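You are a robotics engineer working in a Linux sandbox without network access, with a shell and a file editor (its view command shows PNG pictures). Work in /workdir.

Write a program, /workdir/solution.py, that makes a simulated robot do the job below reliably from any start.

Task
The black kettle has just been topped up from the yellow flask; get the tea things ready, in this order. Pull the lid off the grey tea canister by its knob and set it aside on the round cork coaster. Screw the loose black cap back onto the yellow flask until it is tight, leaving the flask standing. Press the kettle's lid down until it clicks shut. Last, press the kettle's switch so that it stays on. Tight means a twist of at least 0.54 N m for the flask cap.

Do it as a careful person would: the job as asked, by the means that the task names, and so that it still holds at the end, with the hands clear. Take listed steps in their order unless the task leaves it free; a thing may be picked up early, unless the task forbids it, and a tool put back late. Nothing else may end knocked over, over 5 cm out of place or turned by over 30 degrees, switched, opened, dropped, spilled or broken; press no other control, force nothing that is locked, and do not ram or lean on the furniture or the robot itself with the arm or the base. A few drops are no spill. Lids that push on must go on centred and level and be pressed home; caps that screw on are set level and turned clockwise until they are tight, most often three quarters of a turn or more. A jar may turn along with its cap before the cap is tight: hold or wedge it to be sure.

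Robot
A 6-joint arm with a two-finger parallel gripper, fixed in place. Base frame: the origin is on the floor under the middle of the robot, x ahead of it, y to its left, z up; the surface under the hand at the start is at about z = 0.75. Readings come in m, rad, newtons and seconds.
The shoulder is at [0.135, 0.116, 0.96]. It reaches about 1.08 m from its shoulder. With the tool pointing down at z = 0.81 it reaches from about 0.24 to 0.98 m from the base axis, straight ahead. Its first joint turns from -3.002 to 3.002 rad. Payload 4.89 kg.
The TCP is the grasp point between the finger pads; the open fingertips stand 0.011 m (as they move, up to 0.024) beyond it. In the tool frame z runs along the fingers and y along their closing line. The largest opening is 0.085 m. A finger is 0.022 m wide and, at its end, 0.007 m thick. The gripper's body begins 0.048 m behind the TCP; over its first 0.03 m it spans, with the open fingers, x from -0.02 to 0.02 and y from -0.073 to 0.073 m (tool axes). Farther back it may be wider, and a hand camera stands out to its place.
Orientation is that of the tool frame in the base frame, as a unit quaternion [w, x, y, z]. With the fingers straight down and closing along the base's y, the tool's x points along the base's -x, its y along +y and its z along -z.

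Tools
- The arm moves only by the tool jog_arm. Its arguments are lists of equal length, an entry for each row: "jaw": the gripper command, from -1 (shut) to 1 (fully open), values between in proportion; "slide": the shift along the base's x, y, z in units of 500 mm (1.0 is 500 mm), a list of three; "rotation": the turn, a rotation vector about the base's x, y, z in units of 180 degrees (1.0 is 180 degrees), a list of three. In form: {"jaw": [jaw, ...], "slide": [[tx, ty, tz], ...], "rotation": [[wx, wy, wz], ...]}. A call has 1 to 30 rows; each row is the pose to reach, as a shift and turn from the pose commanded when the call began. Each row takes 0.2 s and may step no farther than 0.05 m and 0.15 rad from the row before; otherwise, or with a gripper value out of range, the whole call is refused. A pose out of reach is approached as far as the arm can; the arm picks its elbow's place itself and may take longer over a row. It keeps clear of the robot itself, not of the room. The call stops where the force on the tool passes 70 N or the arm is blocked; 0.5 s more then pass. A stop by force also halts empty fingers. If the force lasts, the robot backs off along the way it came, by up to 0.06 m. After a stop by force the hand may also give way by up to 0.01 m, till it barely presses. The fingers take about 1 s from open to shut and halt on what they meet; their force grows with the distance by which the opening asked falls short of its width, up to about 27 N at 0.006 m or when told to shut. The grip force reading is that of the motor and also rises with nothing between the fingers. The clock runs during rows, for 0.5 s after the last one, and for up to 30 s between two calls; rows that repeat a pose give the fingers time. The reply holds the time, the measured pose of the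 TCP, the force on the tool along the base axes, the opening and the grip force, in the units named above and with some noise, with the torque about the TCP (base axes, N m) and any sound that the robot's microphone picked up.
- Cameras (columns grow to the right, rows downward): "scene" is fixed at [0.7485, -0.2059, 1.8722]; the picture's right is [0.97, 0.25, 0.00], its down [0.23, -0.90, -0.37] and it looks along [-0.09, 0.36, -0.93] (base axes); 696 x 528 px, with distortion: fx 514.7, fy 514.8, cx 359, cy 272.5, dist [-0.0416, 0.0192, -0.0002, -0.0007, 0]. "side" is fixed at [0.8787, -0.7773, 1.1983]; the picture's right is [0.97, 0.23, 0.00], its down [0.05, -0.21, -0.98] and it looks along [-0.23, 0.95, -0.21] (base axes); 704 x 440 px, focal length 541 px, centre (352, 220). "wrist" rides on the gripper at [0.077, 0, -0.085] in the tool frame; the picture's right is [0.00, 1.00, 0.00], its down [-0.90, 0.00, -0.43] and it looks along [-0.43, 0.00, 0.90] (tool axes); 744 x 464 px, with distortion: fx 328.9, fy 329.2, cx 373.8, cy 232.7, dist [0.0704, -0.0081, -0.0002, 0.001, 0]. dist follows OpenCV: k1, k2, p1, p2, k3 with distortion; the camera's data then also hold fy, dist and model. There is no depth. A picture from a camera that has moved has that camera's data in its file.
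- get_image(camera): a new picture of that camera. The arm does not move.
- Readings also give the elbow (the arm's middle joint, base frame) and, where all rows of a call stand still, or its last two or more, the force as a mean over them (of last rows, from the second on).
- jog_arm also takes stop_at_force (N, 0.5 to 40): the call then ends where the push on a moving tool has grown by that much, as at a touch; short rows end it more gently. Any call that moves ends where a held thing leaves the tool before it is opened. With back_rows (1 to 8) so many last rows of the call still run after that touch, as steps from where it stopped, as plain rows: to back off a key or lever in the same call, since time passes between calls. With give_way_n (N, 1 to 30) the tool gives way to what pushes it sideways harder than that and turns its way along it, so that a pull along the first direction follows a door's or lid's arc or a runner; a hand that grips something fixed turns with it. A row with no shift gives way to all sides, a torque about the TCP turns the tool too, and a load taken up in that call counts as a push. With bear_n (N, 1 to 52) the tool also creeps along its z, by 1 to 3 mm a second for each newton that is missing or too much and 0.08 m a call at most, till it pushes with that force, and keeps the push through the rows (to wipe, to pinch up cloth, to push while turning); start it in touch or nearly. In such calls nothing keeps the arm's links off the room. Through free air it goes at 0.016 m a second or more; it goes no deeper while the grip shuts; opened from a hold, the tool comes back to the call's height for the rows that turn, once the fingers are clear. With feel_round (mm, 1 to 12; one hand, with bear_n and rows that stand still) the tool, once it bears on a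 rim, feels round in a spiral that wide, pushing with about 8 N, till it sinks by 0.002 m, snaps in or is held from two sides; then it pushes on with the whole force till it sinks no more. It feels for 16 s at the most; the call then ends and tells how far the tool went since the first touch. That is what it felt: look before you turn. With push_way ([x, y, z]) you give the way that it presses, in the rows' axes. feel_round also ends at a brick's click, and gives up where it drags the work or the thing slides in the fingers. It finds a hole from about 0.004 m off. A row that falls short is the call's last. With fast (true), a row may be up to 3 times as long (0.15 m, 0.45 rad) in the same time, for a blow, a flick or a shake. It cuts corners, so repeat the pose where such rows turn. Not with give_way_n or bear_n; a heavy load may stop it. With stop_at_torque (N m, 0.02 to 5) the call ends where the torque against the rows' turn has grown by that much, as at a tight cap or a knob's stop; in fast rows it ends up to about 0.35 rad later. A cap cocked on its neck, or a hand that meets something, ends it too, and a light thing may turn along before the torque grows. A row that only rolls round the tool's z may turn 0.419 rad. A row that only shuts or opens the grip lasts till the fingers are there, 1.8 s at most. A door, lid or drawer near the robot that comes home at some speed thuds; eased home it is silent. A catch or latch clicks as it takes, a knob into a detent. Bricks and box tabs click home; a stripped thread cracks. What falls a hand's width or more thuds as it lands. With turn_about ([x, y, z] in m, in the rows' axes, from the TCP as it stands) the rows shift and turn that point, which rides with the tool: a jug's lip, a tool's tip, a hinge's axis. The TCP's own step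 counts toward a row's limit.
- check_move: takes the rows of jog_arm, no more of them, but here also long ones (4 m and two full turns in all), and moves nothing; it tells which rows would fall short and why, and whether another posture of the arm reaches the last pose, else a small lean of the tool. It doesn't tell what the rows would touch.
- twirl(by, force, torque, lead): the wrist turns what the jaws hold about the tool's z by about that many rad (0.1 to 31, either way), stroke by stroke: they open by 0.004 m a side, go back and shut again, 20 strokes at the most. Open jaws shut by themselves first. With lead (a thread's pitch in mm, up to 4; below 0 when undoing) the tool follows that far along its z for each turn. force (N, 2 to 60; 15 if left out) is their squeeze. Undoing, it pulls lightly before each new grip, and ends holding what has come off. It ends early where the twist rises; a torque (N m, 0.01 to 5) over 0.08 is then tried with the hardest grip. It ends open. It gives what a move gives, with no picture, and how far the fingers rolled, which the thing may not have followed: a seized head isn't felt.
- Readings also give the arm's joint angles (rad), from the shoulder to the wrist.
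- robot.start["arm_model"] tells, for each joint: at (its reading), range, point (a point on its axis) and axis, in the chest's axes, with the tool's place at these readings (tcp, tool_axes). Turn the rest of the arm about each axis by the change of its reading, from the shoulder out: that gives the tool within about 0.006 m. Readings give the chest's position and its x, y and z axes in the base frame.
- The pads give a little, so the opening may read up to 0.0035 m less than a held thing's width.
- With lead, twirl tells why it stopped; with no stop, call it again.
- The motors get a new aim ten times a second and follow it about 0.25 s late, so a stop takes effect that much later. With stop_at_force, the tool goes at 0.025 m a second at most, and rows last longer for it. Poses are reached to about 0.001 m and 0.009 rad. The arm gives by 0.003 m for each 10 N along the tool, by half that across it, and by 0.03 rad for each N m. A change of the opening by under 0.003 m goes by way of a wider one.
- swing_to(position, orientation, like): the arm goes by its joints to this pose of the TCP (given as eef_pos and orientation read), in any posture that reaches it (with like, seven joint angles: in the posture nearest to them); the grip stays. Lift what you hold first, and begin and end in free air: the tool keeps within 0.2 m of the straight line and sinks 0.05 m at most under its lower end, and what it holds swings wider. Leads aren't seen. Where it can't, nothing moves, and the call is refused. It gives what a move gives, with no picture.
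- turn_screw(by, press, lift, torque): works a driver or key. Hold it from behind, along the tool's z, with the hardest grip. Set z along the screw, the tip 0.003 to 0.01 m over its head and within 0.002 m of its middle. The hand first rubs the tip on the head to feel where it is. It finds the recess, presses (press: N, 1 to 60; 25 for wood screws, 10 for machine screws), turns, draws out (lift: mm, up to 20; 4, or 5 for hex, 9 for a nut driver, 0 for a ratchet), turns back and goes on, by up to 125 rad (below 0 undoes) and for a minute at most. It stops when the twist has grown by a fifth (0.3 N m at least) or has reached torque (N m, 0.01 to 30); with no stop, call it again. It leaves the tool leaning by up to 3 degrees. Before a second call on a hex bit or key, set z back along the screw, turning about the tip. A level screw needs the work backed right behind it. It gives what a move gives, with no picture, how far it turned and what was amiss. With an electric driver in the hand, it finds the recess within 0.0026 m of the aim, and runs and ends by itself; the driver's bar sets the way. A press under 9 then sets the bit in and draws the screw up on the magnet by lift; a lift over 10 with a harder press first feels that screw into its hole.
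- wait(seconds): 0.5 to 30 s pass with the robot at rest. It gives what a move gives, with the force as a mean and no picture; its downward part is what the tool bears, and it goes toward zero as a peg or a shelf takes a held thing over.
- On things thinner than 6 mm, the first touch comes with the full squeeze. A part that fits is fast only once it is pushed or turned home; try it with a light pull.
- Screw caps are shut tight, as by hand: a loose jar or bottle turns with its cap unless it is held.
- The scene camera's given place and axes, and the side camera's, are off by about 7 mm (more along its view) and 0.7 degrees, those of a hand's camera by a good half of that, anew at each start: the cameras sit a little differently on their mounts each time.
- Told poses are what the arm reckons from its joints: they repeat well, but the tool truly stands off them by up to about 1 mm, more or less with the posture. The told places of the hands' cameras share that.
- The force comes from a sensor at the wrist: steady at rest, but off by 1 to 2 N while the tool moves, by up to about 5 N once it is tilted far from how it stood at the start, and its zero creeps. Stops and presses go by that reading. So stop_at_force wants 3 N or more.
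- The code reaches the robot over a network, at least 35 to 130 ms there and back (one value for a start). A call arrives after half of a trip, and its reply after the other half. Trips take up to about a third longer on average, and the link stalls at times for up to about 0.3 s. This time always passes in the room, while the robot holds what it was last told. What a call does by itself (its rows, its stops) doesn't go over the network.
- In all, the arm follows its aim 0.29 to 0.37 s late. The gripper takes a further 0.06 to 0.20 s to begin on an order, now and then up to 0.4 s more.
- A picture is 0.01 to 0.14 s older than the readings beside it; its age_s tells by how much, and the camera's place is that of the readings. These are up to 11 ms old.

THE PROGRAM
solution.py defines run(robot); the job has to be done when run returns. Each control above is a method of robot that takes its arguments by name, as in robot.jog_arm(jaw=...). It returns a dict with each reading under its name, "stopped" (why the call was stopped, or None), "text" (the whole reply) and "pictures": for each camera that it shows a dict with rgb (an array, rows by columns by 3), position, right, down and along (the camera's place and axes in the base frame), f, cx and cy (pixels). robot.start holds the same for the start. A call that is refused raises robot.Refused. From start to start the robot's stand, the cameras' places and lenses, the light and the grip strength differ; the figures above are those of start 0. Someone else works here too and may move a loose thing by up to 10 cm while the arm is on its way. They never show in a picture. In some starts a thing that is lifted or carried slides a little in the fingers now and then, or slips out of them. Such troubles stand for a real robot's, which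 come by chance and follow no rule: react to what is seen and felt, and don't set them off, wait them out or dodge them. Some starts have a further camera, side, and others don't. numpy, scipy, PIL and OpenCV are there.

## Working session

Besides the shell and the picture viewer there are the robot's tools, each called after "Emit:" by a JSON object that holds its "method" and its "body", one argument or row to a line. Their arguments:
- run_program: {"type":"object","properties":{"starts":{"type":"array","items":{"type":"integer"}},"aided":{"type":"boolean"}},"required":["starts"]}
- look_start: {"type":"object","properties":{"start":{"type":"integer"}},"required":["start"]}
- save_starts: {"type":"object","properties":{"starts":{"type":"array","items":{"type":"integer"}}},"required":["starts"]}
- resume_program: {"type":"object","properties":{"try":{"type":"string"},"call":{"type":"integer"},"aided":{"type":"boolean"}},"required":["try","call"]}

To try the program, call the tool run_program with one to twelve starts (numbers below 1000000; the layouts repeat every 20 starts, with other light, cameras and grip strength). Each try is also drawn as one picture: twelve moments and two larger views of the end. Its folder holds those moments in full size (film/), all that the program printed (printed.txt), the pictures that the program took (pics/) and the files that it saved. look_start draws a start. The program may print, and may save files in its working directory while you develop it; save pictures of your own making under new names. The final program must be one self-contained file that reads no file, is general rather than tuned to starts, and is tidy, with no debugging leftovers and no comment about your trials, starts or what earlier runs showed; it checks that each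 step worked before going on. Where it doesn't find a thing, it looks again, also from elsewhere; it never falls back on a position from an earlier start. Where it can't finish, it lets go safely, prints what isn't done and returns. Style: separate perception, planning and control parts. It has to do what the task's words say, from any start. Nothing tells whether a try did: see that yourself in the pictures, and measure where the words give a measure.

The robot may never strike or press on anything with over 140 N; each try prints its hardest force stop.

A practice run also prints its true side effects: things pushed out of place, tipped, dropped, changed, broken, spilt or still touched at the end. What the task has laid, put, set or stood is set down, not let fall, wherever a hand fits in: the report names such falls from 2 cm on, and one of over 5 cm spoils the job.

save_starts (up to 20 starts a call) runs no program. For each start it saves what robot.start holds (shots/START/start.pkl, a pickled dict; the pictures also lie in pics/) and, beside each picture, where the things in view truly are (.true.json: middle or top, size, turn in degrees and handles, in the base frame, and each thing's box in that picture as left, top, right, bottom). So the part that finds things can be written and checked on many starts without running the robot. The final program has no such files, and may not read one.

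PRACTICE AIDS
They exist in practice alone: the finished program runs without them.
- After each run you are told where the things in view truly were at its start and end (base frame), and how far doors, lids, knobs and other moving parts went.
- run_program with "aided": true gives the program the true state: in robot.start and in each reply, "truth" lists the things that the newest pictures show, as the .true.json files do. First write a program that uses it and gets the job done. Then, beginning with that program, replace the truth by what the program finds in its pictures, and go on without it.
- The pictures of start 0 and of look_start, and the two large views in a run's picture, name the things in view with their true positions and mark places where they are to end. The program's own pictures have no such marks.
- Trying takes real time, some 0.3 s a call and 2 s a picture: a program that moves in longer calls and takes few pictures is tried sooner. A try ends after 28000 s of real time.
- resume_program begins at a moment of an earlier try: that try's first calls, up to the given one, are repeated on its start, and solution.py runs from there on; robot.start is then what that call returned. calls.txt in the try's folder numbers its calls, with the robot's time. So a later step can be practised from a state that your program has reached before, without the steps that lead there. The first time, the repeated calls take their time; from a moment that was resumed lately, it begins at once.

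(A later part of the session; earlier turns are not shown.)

```bash
cd /workdir; cat src/p2_perception.py; cat dev/hooks.py; cat dev/build.sh; cat dev/brief.py
```

```text
# ======================================================================================
# Perception
# ======================================================================================

class Picture:
    """A picture with its colour cast taken out, and the camera that took it."""

    def __init__(self, data, hiders, mount=np.zeros(6)):
        """hiders are spheres that block the view; mount corrects the camera's told pose."""
        axes = Rotation.from_matrix(np.array([data["right"], data["down"], data["along"]]).T).as_matrix()
        self.position = np.array(data["position"]) + axes @ mount[:3]
        self.axes = axes @ rotation(mount[3:])
        self.lens = np.array([[data["f"], 0, data["cx"]], [0, data.get("fy", data["f"]), data["cy"]], [0, 0, 1]])
        self.distortion = np.array(data.get("dist", np.zeros(5)), float)
        rgb = np.asarray(data["rgb"], np.float32) + 3
        clear = self._clear_of(hiders, *rgb.shape[:2])
        light = rgb.mean(axis=2)
        grey = clear & (light > np.median(light[clear]))
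        balanced = rgb / light[..., None] / np.median(rgb[grey] / light[grey, None], axis=0)
        self.pixels = np.dstack([balanced * light[..., None] / np.median(light[grey]), clear]).astype(np.float32)

    def _clear_of(self, spheres, rows, columns):
        grid = np.mgrid[2:columns:4, 2:rows:4].T.astype(float)
        slopes = cv2.undistortPoints(grid.reshape(-1, 1, 2), self.lens, self.distortion).reshape(-1, 2)
        rays = np.column_stack([slopes, np.ones(len(slopes))]) @ self.axes.T
        rays /= np.linalg.norm(rays, axis=1, keepdims=True)
        towards = spheres[:, :3] - self.position
        tangents = (towards ** 2).sum(axis=1) - spheres[:, 3] ** 2
        hidden = (rays @ towards[tangents > 0].T > np.sqrt(tangents[tangents > 0])).any(axis=1)
        return cv2.resize(hidden.reshape(grid.shape[:2]).astype(np.float32), (columns, rows)) == 0

    def behind(self, hiders):
        """The same picture with more spheres in the way."""
        picture = copy(self)
        picture.pixels = self.pixels.copy()
        picture.pixels[..., 3] *= self._clear_of(hiders, *self.pixels.shape[:2])
        return picture

    def sample(self, points):
        """The colours at a grid of points in space, and whether each point is in view."""
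        local = (points - self.position) @ self.axes
        depth = np.maximum(local[..., 2], 1e-3)
        x, y = local[..., 0] / depth, local[..., 1] / depth
        k1, k2, p1, p2, k3 = self.distortion
        square = np.minimum(x * x + y * y, 2.5)
        radial = 1 + square * (k1 + square * (k2 + square * k3))
        u = self.lens[0, 0] * (x * radial + 2 * p1 * x * y + p2 * (square + 2 * x * x)) + self.lens[0, 2]
        v = self.lens[1, 1] * (y * radial + 2 * p2 * x * y + p1 * (square + 2 * y * y)) + self.lens[1, 2]
        values = cv2.remap(self.pixels, u.astype(np.float32), v.astype(np.float32), cv2.INTER_LINEAR)
        return np.maximum(values[..., :3], 0.01), values[..., 3] > 0.99

    def cast(self, points, z):
        """Where points appear on the level plane at z, and how much larger."""
        scale = (self.position[2] - z) / np.maximum(self.position[2] - points[..., 2], 0.01)
        return self.position[:2] + (points[..., :2] - self.position[:2]) * scale[..., None], scale


def ramp(values, low, high):
    return np.clip((values - low) / (high - low), 0, 1)


def tones_of(rgb, seen):
    """How much each colour in a patch is like each of the things' colours, from 0 to 1."""
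    light = rgb.mean(axis=-1)
    light /= np.percentile(light[seen], 70)
    redness, yellowness = np.log(rgb[..., 0] / rgb[..., 1]), np.log(rgb[..., 1] / rgb[..., 2])
    yellow = ramp(yellowness, 0.6, 0.9) * ramp(light, 0.12, 0.22)
    tan = ramp(redness, 0.08, 0.16) * ramp(yellowness, 0.12, 0.25) * ramp(light, 0.25, 0.45) * (1 - yellow)
    grey = 1 - ramp(np.hypot(redness, yellowness), 0.15, 0.30)
    black = 1 - ramp(light, 0.45, 0.70)
    return {"yellow": yellow, "not yellow": 1 - yellow, "tan": tan, "not tan": 1 - tan,
            "black": black, "not black": 1 - black, "grey": grey,
            "dark grey": grey * (1 - ramp(light, 0.60, 0.80)), "light grey": grey * ramp(light, 0.45, 0.70)}


def discs(first, last=None, count=1):
    """A row of level discs, each as x, y, z, radius."""
    return np.linspace(first, first if last is None else last, count)


def grown(shape, margin):
    return shape + [0, 0, 0, margin]


@dataclass
class Look:
    """How a thing shows in a picture.

    layers are pairs of a shape (level discs in the thing's own frame) and the tone that
    it has, each hiding those after it; a tone of None is left out of the comparison.
    Across the first shape's outline, the colours weighted by edge fall from inside out.
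    """
    layers: list
    edge: tuple
    level: float
    cell: float
    half_cells: int
    least_score: float
    least_share: float = 0.7
    yaws: int = 1


def kettle_shapes():
    """The kettle with its base, handle and switch, and its lid as it stands open."""
    handle = [(0.062, 0, 0.198), (0.105, 0, 0.198), (0.118, 0, 0.180), (0.126, 0, 0.080),
              (0.112, 0, 0.060), (0.078, 0, 0.060)]
    parts = [discs((0, 0, 0.004, 0.090), (0, 0, 0.018, 0.090), 2),
             discs((0, 0, 0.025, 0.078), (0, 0, 0.210, 0.062), 10),
             discs((-0.040, 0, 0.205, 0.030), (-0.075, 0, 0.210, 0.008), 6)]
    parts += [discs((*first, 0.0105), (*last, 0.0105), 7) for first, last in zip(handle, handle[1:])]
    parts += [discs((*0.8 * KETTLE_SWITCH[:2], KETTLE_SWITCH[2], 0.005), (*KETTLE_SWITCH, 0.005), 4),
              discs((*KETTLE_SWITCH, 0.013))]
    lid = []
    for height in np.linspace(0.01, 0.11, 8):
        middle = KETTLE_HINGE + height * np.array([-1 / np.tan(KETTLE_LID_OPEN), 0, 1])
        half = np.array([0, np.sqrt(0.058 ** 2 - (height - 0.06) ** 2), 0])
        lid.append(discs((*middle - half, 0.01), (*middle + half, 0.01), 10))
    return np.vstack(parts), np.vstack(lid)


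def make_looks():
    warm, dark = (1, 0, -1), (-1 / 3, -1 / 3, -1 / 3)
    mouth = discs((0, 0, FLASK_HEIGHT, MOUTH_RADIUS))
    shoulder = discs((0, 0, 0.15, FLASK_RADIUS), (0, 0, FLASK_HEIGHT, MOUTH_RADIUS + 0.003), 6)
    knob = np.array([(0, 0, KNOB_LEVEL + 0.005 * np.sin(angle), KNOB_RADIUS * np.cos(angle))
                     for angle in np.linspace(-0.9, 0.9, 7)])
    cap = discs((0, 0, 0.001, CAP_RADIUS), (0, 0, CAP_HEIGHT, CAP_RADIUS), 4)
    coaster = discs((0, 0, COASTER_HEIGHT, COASTER_RADIUS))
    kettle, open_lid = kettle_shapes()
    return {"flask": Look([(mouth, "not yellow"), (shoulder, "yellow")],
                          edge=(-0.5, -0.5, 0.5), level=FLASK_HEIGHT, cell=0.0015, half_cells=40, least_score=0.3),
            "capped flask": Look([(cap + [0, 0, CAP_HOME, 0], "dark grey"), (shoulder, "yellow")],
                                 edge=(-0.5, -0.5, 0.5), level=FLASK_HEIGHT, cell=0.0015, half_cells=40,
                                 least_score=0.3, least_share=0.6),
            "lid": Look([(knob, "tan"), (grown(knob, 0.003), None), (grown(knob, 0.009), "grey"),
                         (grown(knob, 0.018), "grey"), (discs((0, 0, 0.02, 0.048)), "light grey")],
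                        edge=warm, level=KNOB_LEVEL, cell=0.0015, half_cells=36, least_score=0.4),
            "cap": Look([(cap, "dark grey"), (grown(cap, 0.003), None), (grown(cap, 0.02), "light grey")],
                        edge=dark, level=CAP_HEIGHT, cell=0.002, half_cells=30, least_score=0.5),
            "coaster": Look([(coaster, "tan"), (grown(coaster, 0.012), "not tan")],
                            edge=warm, level=COASTER_HEIGHT, cell=0.002, half_cells=34, least_score=0.4),
            "kettle": Look([(kettle, "black"), (open_lid, None), (grown(kettle, 0.015), "not black")],
                           edge=dark, level=0.1, cell=0.004, half_cells=55, least_score=0.3, least_share=0.4,
                           yaws=60)}


LOOKS = make_looks()


def silhouettes(picture, look, place):
    """The look's layers as masks on its plane, centred on the place."""
    casts = [picture.cast(place.point(shape[:, :3]), place.foot[2] + look.level) for shape, _ in look.layers]
    half = look.half_cells
    covered, masks = np.zeros((2 * half + 1,) * 2, np.uint8), []
    for (spots, scale), (shape, _) in zip(casts, look.layers):
        before = covered.copy()
        circles = np.column_stack([spots - place.foot[:2], scale * shape[:, 3]]) / look.cell + [half, half, -0.5]
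        for column, row, radius in np.round(16 * np.clip(circles, 0, 1000)).astype(int).tolist():
            cv2.circle(covered, (column, row), radius, 1, -1, shift=4)
        masks.append((covered - before).astype(np.float32))
    return masks


def slopes_of(image):
    return np.dstack(np.gradient(cv2.GaussianBlur(image.astype(np.float32), (0, 0), 1.0)))


def match(picture, look, near, reach, yaws=(0.0,)):
    """The place within reach of another that fits the look best, and its score from 0 to 1."""
    steps = int(reach / look.cell) + 1
    offsets = np.arange(-look.half_cells - steps, look.half_cells + steps + 1) * look.cell
    x, y = np.meshgrid(near[0] + offsets, near[1] + offsets)
    rgb, seen = picture.sample(np.dstack([x, y, np.full_like(x, near[2] + look.level)]))
    best = 0.0, Place(near)
    if seen.mean() < 0.1:
        return best
    tones = tones_of(rgb, seen)
    if any(tones[tone][seen].sum() < 20 for _, tone in look.layers if tone):
        return best
    edges = slopes_of(rgb @ np.array(look.edge)) / np.percentile(rgb[seen], 70)
    edges /= np.hypot(np.linalg.norm(edges, axis=2, keepdims=True), 0.015)

    def share(values, weights, sizes):
        in_view = cv2.matchTemplate(seen.astype(np.float32), sizes, cv2.TM_CCORR)
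        total = cv2.matchTemplate((values.T * seen.T).T.astype(np.float32), weights, cv2.TM_CCORR)
        return np.maximum(total, 0) / np.maximum(in_view, 0.4 * sizes.sum() + 1e-3)

    for yaw in yaws:
        masks = silhouettes(picture, look, Place(near, yaw))
        outline = slopes_of(masks[0])
        scores = share(edges, outline, np.linalg.norm(outline, axis=2))
        for mask, (_, tone) in zip(masks, look.layers):
            if tone:
                scores *= share(tones[tone], mask, mask)
        row, column = np.unravel_index(scores.argmax(), scores.shape)
        if scores[row, column] > best[0]:
            best = scores[row, column], Place(near + np.array([column - steps, row - steps, 0]) * look.cell, yaw)
    return best


def search(picture, look, spots, reach):
    """The best match within reach of any of these spots, and its score."""
    def score_of(found):
        return found[0]

    rough = sorted((match(picture, look, spot, reach) for spot in spots), key=score_of, reverse=True)
    yaws = np.arange(look.yaws) * 2 * np.pi / look.yaws
    return max((match(picture, look, place.foot, 0.25 * look.half_cells * look.cell, yaws)
                for _, place in rough[:6]), key=score_of)


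def fit_outline(picture, look, place, free_height=False):
    """The place that lays the look's outline on the picture's edges, and the share that fits."""
    shape = look.layers[0][0]
    angles = np.linspace(0, 2 * np.pi, 90, endpoint=False)
    around = np.column_stack([np.cos(angles), np.sin(angles), np.zeros_like(angles)])
    free = np.array([True, True, free_height, look.yaws > 1])
    share = 0.0
    for window in look.cell * np.array([3.0, 2.0, 1.5, 1.5]):
        centres, z = place.point(shape[:, :3]), place.foot[2] + look.level
        points = (centres[:, None] + shape[:, 3, None, None] * around).reshape(-1, 3)
        spots, scale = picture.cast(centres, z)
        outermost = (cdist(picture.cast(points, z)[0], spots) > shape[:, 3] * scale - 1e-5).all(axis=1)
        points, normals = points[outermost], np.tile(around, (len(shape), 1))[outermost]
        weights = np.repeat(shape[:, 3], len(around))[outermost]
        offsets = np.linspace(-window, window, 61)
        rgb, seen = picture.sample(points[:, None] + offsets[:, None] * normals[:, None])
        fall = -gaussian_filter1d(rgb @ np.array(look.edge), 3.0, axis=1, order=1, mode="nearest")
        usable = seen.all(axis=1) & (fall.max(axis=1) > 0)
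        if usable.sum() < 15:
            return place, 0.0
        strength, found = fall.max(axis=1)[usable], offsets[fall.argmax(axis=1)][usable]
        points, normals, weights = points[usable], normals[usable], weights[usable]
        rays, arms = points - picture.position, points - place.foot
        slopes = np.column_stack([normals[:, :2], -(normals * rays).sum(axis=1) / rays[:, 2],
                                  np.cross(arms, normals)[:, 2]])[:, free]
        sure, errors = weights * np.minimum(strength / np.median(strength), 1), found
        for spread in np.geomspace(window, look.cell / 4, 6):
            root = np.sqrt(sure / (1 + (errors / spread) ** 2) ** 2)
            change = np.zeros(4)
            change[free] = np.linalg.lstsq(slopes * root[:, None], found * root, rcond=None)[0]
            errors = found - slopes @ change[free]
        place = Place(place.foot + change[:3], place.yaw + change[3])
        share = weights[np.abs(errors) < look.cell / 2].sum() / weights.sum()
    return place, share


def locate(picture, look, spots, free_height=False):
    """Measure a thing that lies within 0.12 m of one of these spots. None if it does not show well."""
    score, place = search(picture, look, spots, 0.12)
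    if score < look.least_score:
        return None
    place, share = fit_outline(picture, look, place, free_height)
    return place if share > look.least_share else None


def lamp_is_lit(picture, kettle):
    """Whether the lamp in the kettle's switch shines: a bright spot in a blue glow."""
    offsets = np.linspace(-0.009, 0.009, 19)
    rgb, seen = picture.sample(kettle.point(KETTLE_SWITCH) + np.dstack(np.meshgrid(offsets, offsets, 0)))
    light = rgb.mean(axis=-1)
    return seen.all() and light.max() > 2 * np.median(light) and np.median(rgb[..., 2] / rgb[..., 0]) > 1.08


def fit_mount(sightings, z):
    """The hand camera's shift and turn on its mount, from sightings of one point at height z.

    Each sighting is a picture with the told camera pose and the point as measured in it.
    Also gives the point, and the largest error left across a line of sight.
    """
    rows, values = [], []
    for picture, point in sightings:
        local = (point - picture.position) @ picture.axes
        along = np.outer(local, local) / (local @ local)
        weight = (np.eye(3) - along) / 0.0005 + along / 0.003
        rows.append(weight @ np.column_stack([picture.axes.T, -np.eye(3), np.cross(np.eye(3), local), -local]))
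        values.append(weight @ (point @ picture.axes))
    priors = np.diag(1 / np.array([10, 10, 0.001, *[0.004] * 3, *[0.007] * 3, 0.02]))
    solution = np.linalg.lstsq(np.vstack([*rows, priors]),
                               np.concatenate([*values, priors[:, 2] * z]), rcond=None)[0]
    worst = max(np.linalg.norm(row @ solution - value) for row, value in zip(rows, values)) * 0.0005
    return solution[3:9], solution[:3], worst




# ---- debugging hooks (never in the final program) ----
import pickle as _pickle, time as _time, traceback as _tb
_LOG = []
_SHOTS = []
_TN = {'capped flask': 'yellow flask', 'flask': 'yellow flask', 'cap': 'flask cap', 'lid': 'lid', 'coaster': 'coaster', 'open kettle': 'kettle', 'kettle': 'kettle'}


class _Spy:
    def __init__(s, robot):
        s.r = robot; s.start = robot.start; s.Refused = robot.Refused; s.n = 0; s.last = robot.start; s.truth = {}; s.t = 0
        s.see(robot.start)

    def see(s, reply):
        for t in reply.get('truth', []):
            old = s.truth.get(t['name'])
            if t['name'] not in ('cigarette butt', 'mug') and 'centre' in t and old and not (t['name'] in ('flask cap', 'lid') and np.linalg.norm(np.subtract(t['centre'], reply.get('eef_pos', 9))) < 0.05) and np.linalg.norm(np.subtract(old['centre'], t['centre'])) > 0.004:
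                _LOG.append(f"      truth {t['name']} {old['centre']} -> {t['centre']} tilt {t.get('tilt')}")
            s.truth[t['name']] = t

    def jog_arm(s, **k):
        s.n += 1
        r = s.last = s.r.jog_arm(**k)
        who = [f.name for f in _tb.extract_stack()[-7:-1] if f.name not in ('_jog', 'shift', 'follow', 'run', '_run')]
        extra = [l[:110] for l in r['text'].splitlines() if l.startswith('heard')]
        _LOG.append(f"{s.n:3d} t{r['time']:.0f} {'/'.join(who[-3:])} n{len(k['jaw'])} p{r['eef_pos']} F{r['contact_force']} M{r['moment']} g{r['finger_gap']} {(r['stopped'] or '')[:70]} {extra or ''}")
        s.see(r)
        if 'truth' in r:
            for t in r['truth']:
                if t['name'] in ('flask cap', 'lid') and np.linalg.norm(np.subtract(t['centre'], r['eef_pos'])) < 0.05:
                    w, x, y, z = r['orientation']; R = Rotation.from_quat([x, y, z, w]).as_matrix()
                    f = s.truth.get('yellow flask', {})
                    _LOG.append(f"      in hand {t['name']} {((np.subtract(t['centre'], r['eef_pos']) @ R) * 1000).round(1)} tilt {t['tilt']} yaw {t['yaw']} flask {f.get('centre')} {f.get('yaw')} rel {(t['yaw'] - f.get('yaw', 0)) % 360}")
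        return r

    def get_image(s, **k):
        s.n += 1
        r = s.r.get_image(**k)
        s.see(r)
        r['arm'] = {a: b for a, b in s.last.items() if a not in ('pictures', 'truth', 'arm_model')}
        r['n'] = s.n
        _SHOTS.append(r)
        _LOG.append(f"{s.n:3d} picture {k['camera']}")
        return r


_run = run


def run(robot):
    spy = _Spy(robot)
    g = globals()

    def wrap(name, tell):
        f = g[name]

        def w(*a, **k):
            r = f(*a, **k); _LOG.append('      ' + tell(a, k, r)); return r
        g[name] = w

    def err(look, place):
        name = next((n for n, l in LOOKS.items() if l is look), '?')
        t = spy.truth.get(_TN.get(name))
        e = ((place.foot[:2] - t['centre'][:2]) * 1000).round(1) if t and 'kettle' not in name else ''
        if _SHOTS: _SHOTS[-1].setdefault('fits', []).append((name, place.foot, place.yaw))
        return f"{name} {place.foot.round(4)} yaw {np.degrees(place.yaw):.1f} err {e}"
    wrap('search', lambda a, k, r: f"search {r[0]:.2f} " + err(a[1], r[1]))
    wrap('fit_outline', lambda a, k, r: f"fit {r[1]:.2f} " + err(a[1], r[0]))
    wrap('fit_mount', lambda a, k, r: (_SHOTS[-1].update(mount=r[0]), f"mount {(r[0] * 1000).round(1)} mouth {r[1].round(4)} worst {r[2] * 1000:.2f}")[1])
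    init = Setback.__init__
    Setback.__init__ = lambda s, *a: (init(s, *a), _LOG.append(f'!!!!! {a}'), print('setback', spy.n, *a))[0]
    t0 = _time.time()
    try:
        _run(spy)
    finally:
        open('log.txt', 'w').write('\n'.join(_LOG) + '\n')
        _pickle.dump((robot.start, _SHOTS), open('shots.pkl', 'wb'))
        print('calls', spy.n, 'sim', spy.last['time'], 'real', round(_time.time() - t0))
cd /workdir
if [ "$1" = final ]; then cat src/p[1-5]*.py > solution.py; else cat src/p[1-5]*.py dev/hooks.py > solution.py; fi
python3 -c "import ast;ast.parse(open('solution.py').read())"
import sys,glob,re
for d in sorted(sum((glob.glob(f'runs/{a}*') for a in sys.argv[1:]),[])):
    L=open(d+'/log.txt').read().splitlines()
    tw=[float(re.search(r'M\[[^,]*, [^,]*, ([^\]]*)\]',l).group(1)) for l in L if re.search(r'tighten_cap n(2|10) ',l)]
    sc={}
    for l in L:
        m=re.match(r' +(search|fit) ([\d.]+) ([a-z ]+) \[',l)
        if m: k=(m.group(3),m.group(1)); sc[k]=min(sc.get(k,9),float(m.group(2)))
    z=[(m.group(1),m.group(2)) for l in L for m in [re.search(r'(\w+)/lower_to_touch n\d+ p\[[^,]*, [^,]*, ([^\]]*)\]',l)] if m]
    print(d[5:],'tw',tw,'z',*[b for a,b in z],'|',*[f"{n[:6]} {sc.get((n,'search'),0):.2f}/{sc.get((n,'fit'),0):.2f}" for n in('flask','lid','coaster','cap','capped flask','kettle')],'worst',*re.findall(r'worst ([\d.]+)','\n'.join(L)))
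    for l in L:
        if '!!!' in l or 'truth' in l and not re.search('kettle (lid|switch)',l) or 'heard' in l and not re.search("heard: (pop|click)'\]",l): print('    ',l.strip()[:60] if 'heard' in l else l.strip()[:150],l[l.find("['heard"):] if 'heard' in l else '')
```

```bash
cd /workdir; awk '/screw_on_cap/,/shut_kettle/' runs/015_start1/log.txt | cut -c1-260 | head -90
```

```text
 28 t56 screw_on_cap/fetch_cap/set_gap n1 p[0.9221, -0.0925, 1.0096] F[-0.7, -0.9, 0.2] M[0.11, -0.06, 0.07] g0.0852  
 29 t59 measure/travel/reach n11 p[0.5581, -0.1107, 1.0103] F[-0.5, -1.4, 0.1] M[0.18, -0.03, 0.11] g0.0852  
 30 picture wrist
      search 0.89 cap [ 0.67  -0.158  0.75 ] yaw 0.0 err [0. 2.]
      fit 1.00 cap [ 0.6698 -0.1601  0.75  ] yaw 0.0 err [-0.2 -0.1]
      search 0.82 flask [ 0.5494 -0.0798  0.75  ] yaw 0.0 err [-0.6  0.2]
      fit 1.00 flask [ 0.5499 -0.0804  0.75  ] yaw 0.0 err [-0.1 -0.4]
 31 t64 confirm/travel/reach n22 p[0.5366, -0.0946, 1.0703] F[-0.9, -0.4, 0.3] M[0.04, -0.09, 0.01] g0.0852  
 32 t70 confirm/travel/reach n22 p[0.5567, -0.1035, 1.0711] F[-0.3, 0.1, 0.1] M[-0.02, -0.05, -0.01] g0.0852  
 33 t72 confirm/travel/reach n6 p[0.6011, -0.1257, 1.0107] F[-0.1, 0.2, 0.6] M[-0.03, -0.02, 0.01] g0.0852  
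 34 t80 confirm/travel/reach n18 p[0.6698, -0.1595, 0.8297] F[-0.3, 0.2, 1.2] M[-0.04, -0.06, 0.02] g0.0852  
 35 picture wrist
      search 0.90 cap [ 0.6718 -0.1601  0.75  ] yaw 0.0 err [ 1.8 -0.1]
      fit 1.00 cap [ 0.6711 -0.1601  0.75  ] yaw 0.0 err [ 1.1 -0.1]
 36 t81 take/settle/reach n2 p[0.6715, -0.1604, 0.8301] F[-0.5, 0.0, 0.6] M[0.0, -0.09, 0.01] g0.0852  
 37 t85 fetch_cap/take/reach n13 p[0.6711, -0.1597, 0.7744] F[0.0, 0.0, 0.7] M[0.0, -0.01, 0.01] g0.0852  
      in hand flask cap [-0.6  1.  13.4] tilt 0 yaw -90.0 flask [0.55, -0.08, 0.856] -90.0 rel 0.0
 38 t87 fetch_cap/take/grip n2 p[0.6711, -0.1596, 0.7745] F[0.0, 0.0, 0.8] M[-0.01, -0.02, 0.02] g0.0552  
      in hand flask cap [-0.5 -0.4 13.5] tilt 0 yaw -90.0 flask [0.55, -0.08, 0.856] -90.0 rel 0.0
 39 t89 screw_on_cap/fetch_cap/take n6 p[0.6704, -0.1601, 0.7861] F[0.1, 0.2, -0.1] M[-0.02, 0.01, -0.01] g0.0552  
      in hand flask cap [-0.3  0.2 13.1] tilt 0 yaw -90.0 flask [0.55, -0.08, 0.856] -90.0 rel 0.0
 40 t92 measure/travel/reach n10 p[0.5162, -0.0435, 1.0221] F[0.1, -0.5, 0.4] M[0.08, 0.0, 0.01] g0.0552  
      in hand flask cap [-0.5 -0.1 14.1] tilt 0 yaw -94.0 flask [0.55, -0.08, 0.856] -90.0 rel 356.0
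 41 picture wrist
      search 0.85 flask [ 0.5514 -0.0804  0.75  ] yaw 0.0 err [ 1.4 -0.4]
      fit 1.00 flask [ 0.5509 -0.08    0.75  ] yaw 0.0 err [ 0.9 -0. ]
 42 t93 screw_on_cap/seat_cap/reach n4 p[0.5512, -0.0802, 1.0095] F[-0.4, 0.4, 0.7] M[-0.06, -0.05, 0.0] g0.0552  
      in hand flask cap [-0.3 -0.  13.5] tilt 0 yaw -94.0 flask [0.55, -0.08, 0.856] -90.0 rel 356.0
 43 picture wrist
      fit 0.93 cap [ 0.552  -0.0807  0.9861] yaw 0.0 err [ 1.  -0.7]
 44 t95 seat_cap/settle/reach n2 p[0.5497, -0.0799, 1.0026] F[-0.1, 0.0, 0.4] M[0.01, -0.02, 0.02] g0.0552  
      in hand flask cap [-0.4  0.5 13.6] tilt 0 yaw -94.0 flask [0.55, -0.08, 0.856] -90.0 rel 356.0
 45 t99 screw_on_cap/seat_cap/lower_to_touch n21 p[0.5497, -0.0801, 0.9709] F[-0.3, -0.9, 1.1] M[0.06, -0.02, 0.01] g0.0552 stopped in row 18: the force on the tool changed by as much as was ask 
      in hand flask cap [-0.6  0.4 13.9] tilt 0 yaw -94.0 flask [0.549, -0.08, 0.856] -90.0 rel 356.0
 46 t100 persist/screw_on_cap/turn_till_snug n4 p[0.5499, -0.0803, 0.9709] F[-2.8, 0.4, 15.0] M[0.12, 0.03, 0.02] g0.0552  
      in hand flask cap [-0.8  0.5 13.9] tilt 0 yaw -94.0 flask [0.549, -0.08, 0.856] -90.0 rel 356.0
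 47 t110 persist/screw_on_cap/turn_till_snug n30 p[0.5525, -0.0797, 0.9693] F[-0.2, 3.4, 15.0] M[0.1, 0.11, 0.05] g0.0552  
      in hand flask cap [ 0.2 -0.6 13.3] tilt 1 yaw 95.0 flask [0.552, -0.079, 0.856] -98.0 rel 193.0
 48 t116 persist/screw_on_cap/turn_till_snug n30 p[0.5502, -0.0815, 0.9681] F[-0.4, -0.1, 1.0] M[-0.02, -0.04, -0.05] g0.0552 stopped in row 23: the torque grew by the amount asked; the commanded  
      in hand flask cap [-0.4  0.2 14.1] tilt 0 yaw -11.0 flask [0.55, -0.082, 0.856] -120.0 rel 109.0
 49 t118 screw_on_cap/let_go/set_gap n1 p[0.5502, -0.0815, 0.9681] F[-0.1, -0.2, 0.5] M[0.04, 0.0, 0.0] g0.0784  
      in hand flask cap [-0.4  0.2 14.1] tilt 0 yaw -11.0 flask [0.55, -0.082, 0.856] -119.0 rel 108.0
 50 t119 persist/screw_on_cap/back_off n4 p[0.5502, -0.0814, 1.0082] F[0.1, 0.0, 0.2] M[0.0, 0.01, -0.02] g0.0784  
 51 t121 persist/tighten_cap/set_gap n1 p[0.5502, -0.0814, 1.0081] F[-0.3, -0.1, 0.0] M[0.01, -0.05, -0.02] g0.0276  
 52 t123 measure/travel/reach n6 p[0.4998, -0.0839, 1.0537] F[0.0, -1.1, -0.3] M[0.14, -0.01, 0.05] g0.0276  
 53 picture wrist
      search 0.79 capped flask [ 0.5509 -0.0815  0.75  ] yaw 0.0 err [0.9 0.5]
      fit 1.00 capped flask [ 0.5504 -0.0821  0.75  ] yaw 0.0 err [ 0.4 -0.1]
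 54 t128 tighten_cap/travel/reach n19 p[0.5503, -0.0825, 1.0099] F[0.1, 0.1, 0.9] M[-0.04, 0.01, 0.0] g0.0276  
 55 t129 tighten_cap/settle/reach n2 p[0.5508, -0.082, 1.0009] F[0.1, -0.2, 0.5] M[0.04, 0.02, 0.0] g0.0276  
      in hand flask cap [ 0.8 -0.3 46.9] tilt 0 yaw -11.0 flask [0.55, -0.082, 0.856] -119.0 rel 108.0
 56 t131 persist/tighten_cap/lower_to_touch n11 p[0.5509, -0.0822, 0.9894] F[0.3, -0.2, 1.6] M[0.02, 0.02, 0.01] g0.0276 stopped in row 9: the force on the tool changed by as much as was aske 
      in hand flask cap [ 0.9 -0.1 35.4] tilt 0 yaw -11.0 flask [0.55, -0.082, 0.856] -119.0 rel 108.0
 57 t134 persist/tighten_cap n10 p[0.5512, -0.0826, 0.9885] F[-5.4, 0.3, 51.1] M[0.09, 0.32, 0.01] g0.03  
      in hand flask cap [ 1.5  0.4 34.5] tilt 0 yaw -11.0 flask [0.55, -0.082, 0.856] -119.0 rel 108.0
 58 t135 persist/tighten_cap n2 p[0.5514, -0.0826, 0.9885] F[-6.1, 0.7, 51.6] M[0.12, 0.33, 0.4] g0.03  
      in hand flask cap [ 1.8  0.2 34.5] tilt 0 yaw -15.0 flask [0.55, -0.082, 0.856] -120.0 rel 105.0
 59 t136 persist/tighten_cap n2 p[0.5517, -0.0824, 0.9885] F[-5.1, 0.8, 50.3] M[0.13, 0.23, 0.45] g0.03  
      in hand flask cap [ 1.   0.1 34.5] tilt 0 yaw -18.0 flask [0.55, -0.081, 0.856] -121.0 rel 103.0
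 60 t137 persist/tighten_cap n2 p[0.5517, -0.0824, 0.9882] F[-4.9, 1.8, 51.5] M[0.3, 0.31, 0.44] g0.03  
      in hand flask cap [ 1.5  0.9 34.2] tilt 0 yaw -21.0 flask [0.551, -0.081, 0.856] -123.0 rel 102.0
 61 t138 persist/tighten_cap n2 p[0.5516, -0.0825, 0.9881] F[-4.0, 2.3, 51.4] M[0.47, 0.15, 0.57] g0.03  
      in hand flask cap [ 1.5  0.7 34.1] tilt 0 yaw -23.0 flask [0.551, -0.08, 0.856] -124.0 rel 101.0
 62 t139 persist/tighten_cap n2 p[0.5518, -0.0823, 0.9881] F[-3.6, 3.2, 51.3] M[0.49, 0.12, 0.4] g0.03  
      in hand flask cap [ 1.3  1.7 34.1] tilt 0 yaw -25.0 flask [0.552, -0.08, 0.856] -126.0 rel 101.0
 63 t140 persist/tighten_cap n2 p[0.5521, -0.082, 0.988] F[-3.4, 2.6, 51.2] M[0.27, 0.17, 0.47] g0.0304  
      in hand flask cap [ 1.5  1.2 34. ] tilt 0 yaw -27.0 flask [0.552, -0.08, 0.856] -128.0 rel 101.0
 64 t142 persist/tighten_cap n2 p[0.5519, -0.0817, 0.9879] F[-2.4, 3.8, 51.3] M[0.55, 0.08, 0.41] g0.0304  
      in hand flask cap [ 0.6  1.4 33.9] tilt 0 yaw -28.0 flask [0.553, -0.08, 0.856] -129.0 rel 101.0
 65 t144 persist/tighten_cap/back_off n5 p[0.5507, -0.0823, 0.9964] F[0.2, -0.2, 0.8] M[0.02, 0.04, 0.01] g0.0276 stopped in row 5: the held thing left the tool; the commanded pose is  
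      in hand flask cap [-0.3  3.  42.4] tilt 0 yaw -28.0 flask [0.553, -0.08, 0.856] -129.0 rel 101.0
 66 t145 tighten_cap/back_off/reach n4 p[0.5519, -0.0813, 1.0383] F[0.1, -0.4, -0.1] M[0.06, 0.01, -0.01] g0.0276  
!!!!! ('the cap took a twist of only 0.56 N m',)
 67 t146 withdraw/let_go/set_gap n1 p[0.5517, -0.0817, 1.0375] F[0.1, -0.7, 0.1] M[0.1, 0.0, 0.01] g0.0504  
 68 t148 persist/tighten_cap/set_gap n1 p[0.5518, -0.0817, 1.0375] F[-0.1, -0.3, 0.2] M[0.04, -0.02, 0.01] g0.0276  
 69 t152 measure/travel/reach n15 p[0.4988, -0.0854, 1.0544] F[0.0, -1.0, 0.1] M[0.13, 0.02, 0.04] g0.0276  
 70 picture wrist
      search 0.79 capped flask [ 0.5534 -0.0806  0.75  ] yaw 0.0 err [ 0.4 -0.6]
      fit 1.00 capped flask [ 0.5538 -0.0803  0.75  ] yaw 0.0 err [ 0.8 -0.3]
 71 t156 tighten_cap/travel/reach n19 p[0.5539, -0.0809, 1.0098] F[-0.2, -0.1, 0.9] M[0.0, -0.03, 0.01] g0.0276  
 72 t157 tighten_cap/settle/reach n2 p[0.5537, -0.08, 1.0013] F[0.0, -0.5, 0.8] M[0.08, 0.0, 0.02] g0.0276  
      in hand flask cap [ 0.6 -0.3 47.3] tilt 0 yaw -28.0 flask [0.553, -0.08, 0.856] -129.0 rel 101.0
 73 t158 tighten_cap/settle/reach n2 p[0.5539, -0.0808, 1.0] F[0.3, -0.2, 1.1] M[0.05, 0.04, 0.01] g0.0276  
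      in hand flask cap [ 1.2  0.7 46. ] tilt 0 yaw -28.0 flask [0.553, -0.08, 0.856] -129.0 rel 101.0
 74 t161 persist/tighten_cap/lower_to_touch n11 p[0.5537, -0.0802, 0.9893] F[-0.1, -0.2, 1.3] M[0.04, -0.03, 0.02] g0.0276 stopped in row 8: the force on the tool changed by as much as was aske 
      in hand flask cap [ 0.9  0.2 35.3] tilt 0 yaw -28.0 flask [0.553, -0.08, 0.856] -129.0 rel 101.0
 75 t163 persist/tighten_cap n10 p[0.5542, -0.0807, 0.9885] F[-7.9, 3.3, 52.7] M[0.29, 0.41, 0.0] g0.03  
      in hand flask cap [ 0.6  0.6 34.5] tilt 0 yaw -28.0 flask [0.553, -0.08, 0.856] -129.0 rel 101.0
 76 t164 persist/tighten_cap n2 p[0.555, -0.0804, 0.9883] F[-6.7, 3.7, 52.0] M[0.38, 0.37, 0.42] g0.03  
      in hand flask cap [ 1.5  0.1 34.3] tilt 0 yaw -31.0 flask [0.554, -0.079, 0.856] -132.0 rel 101.0
```

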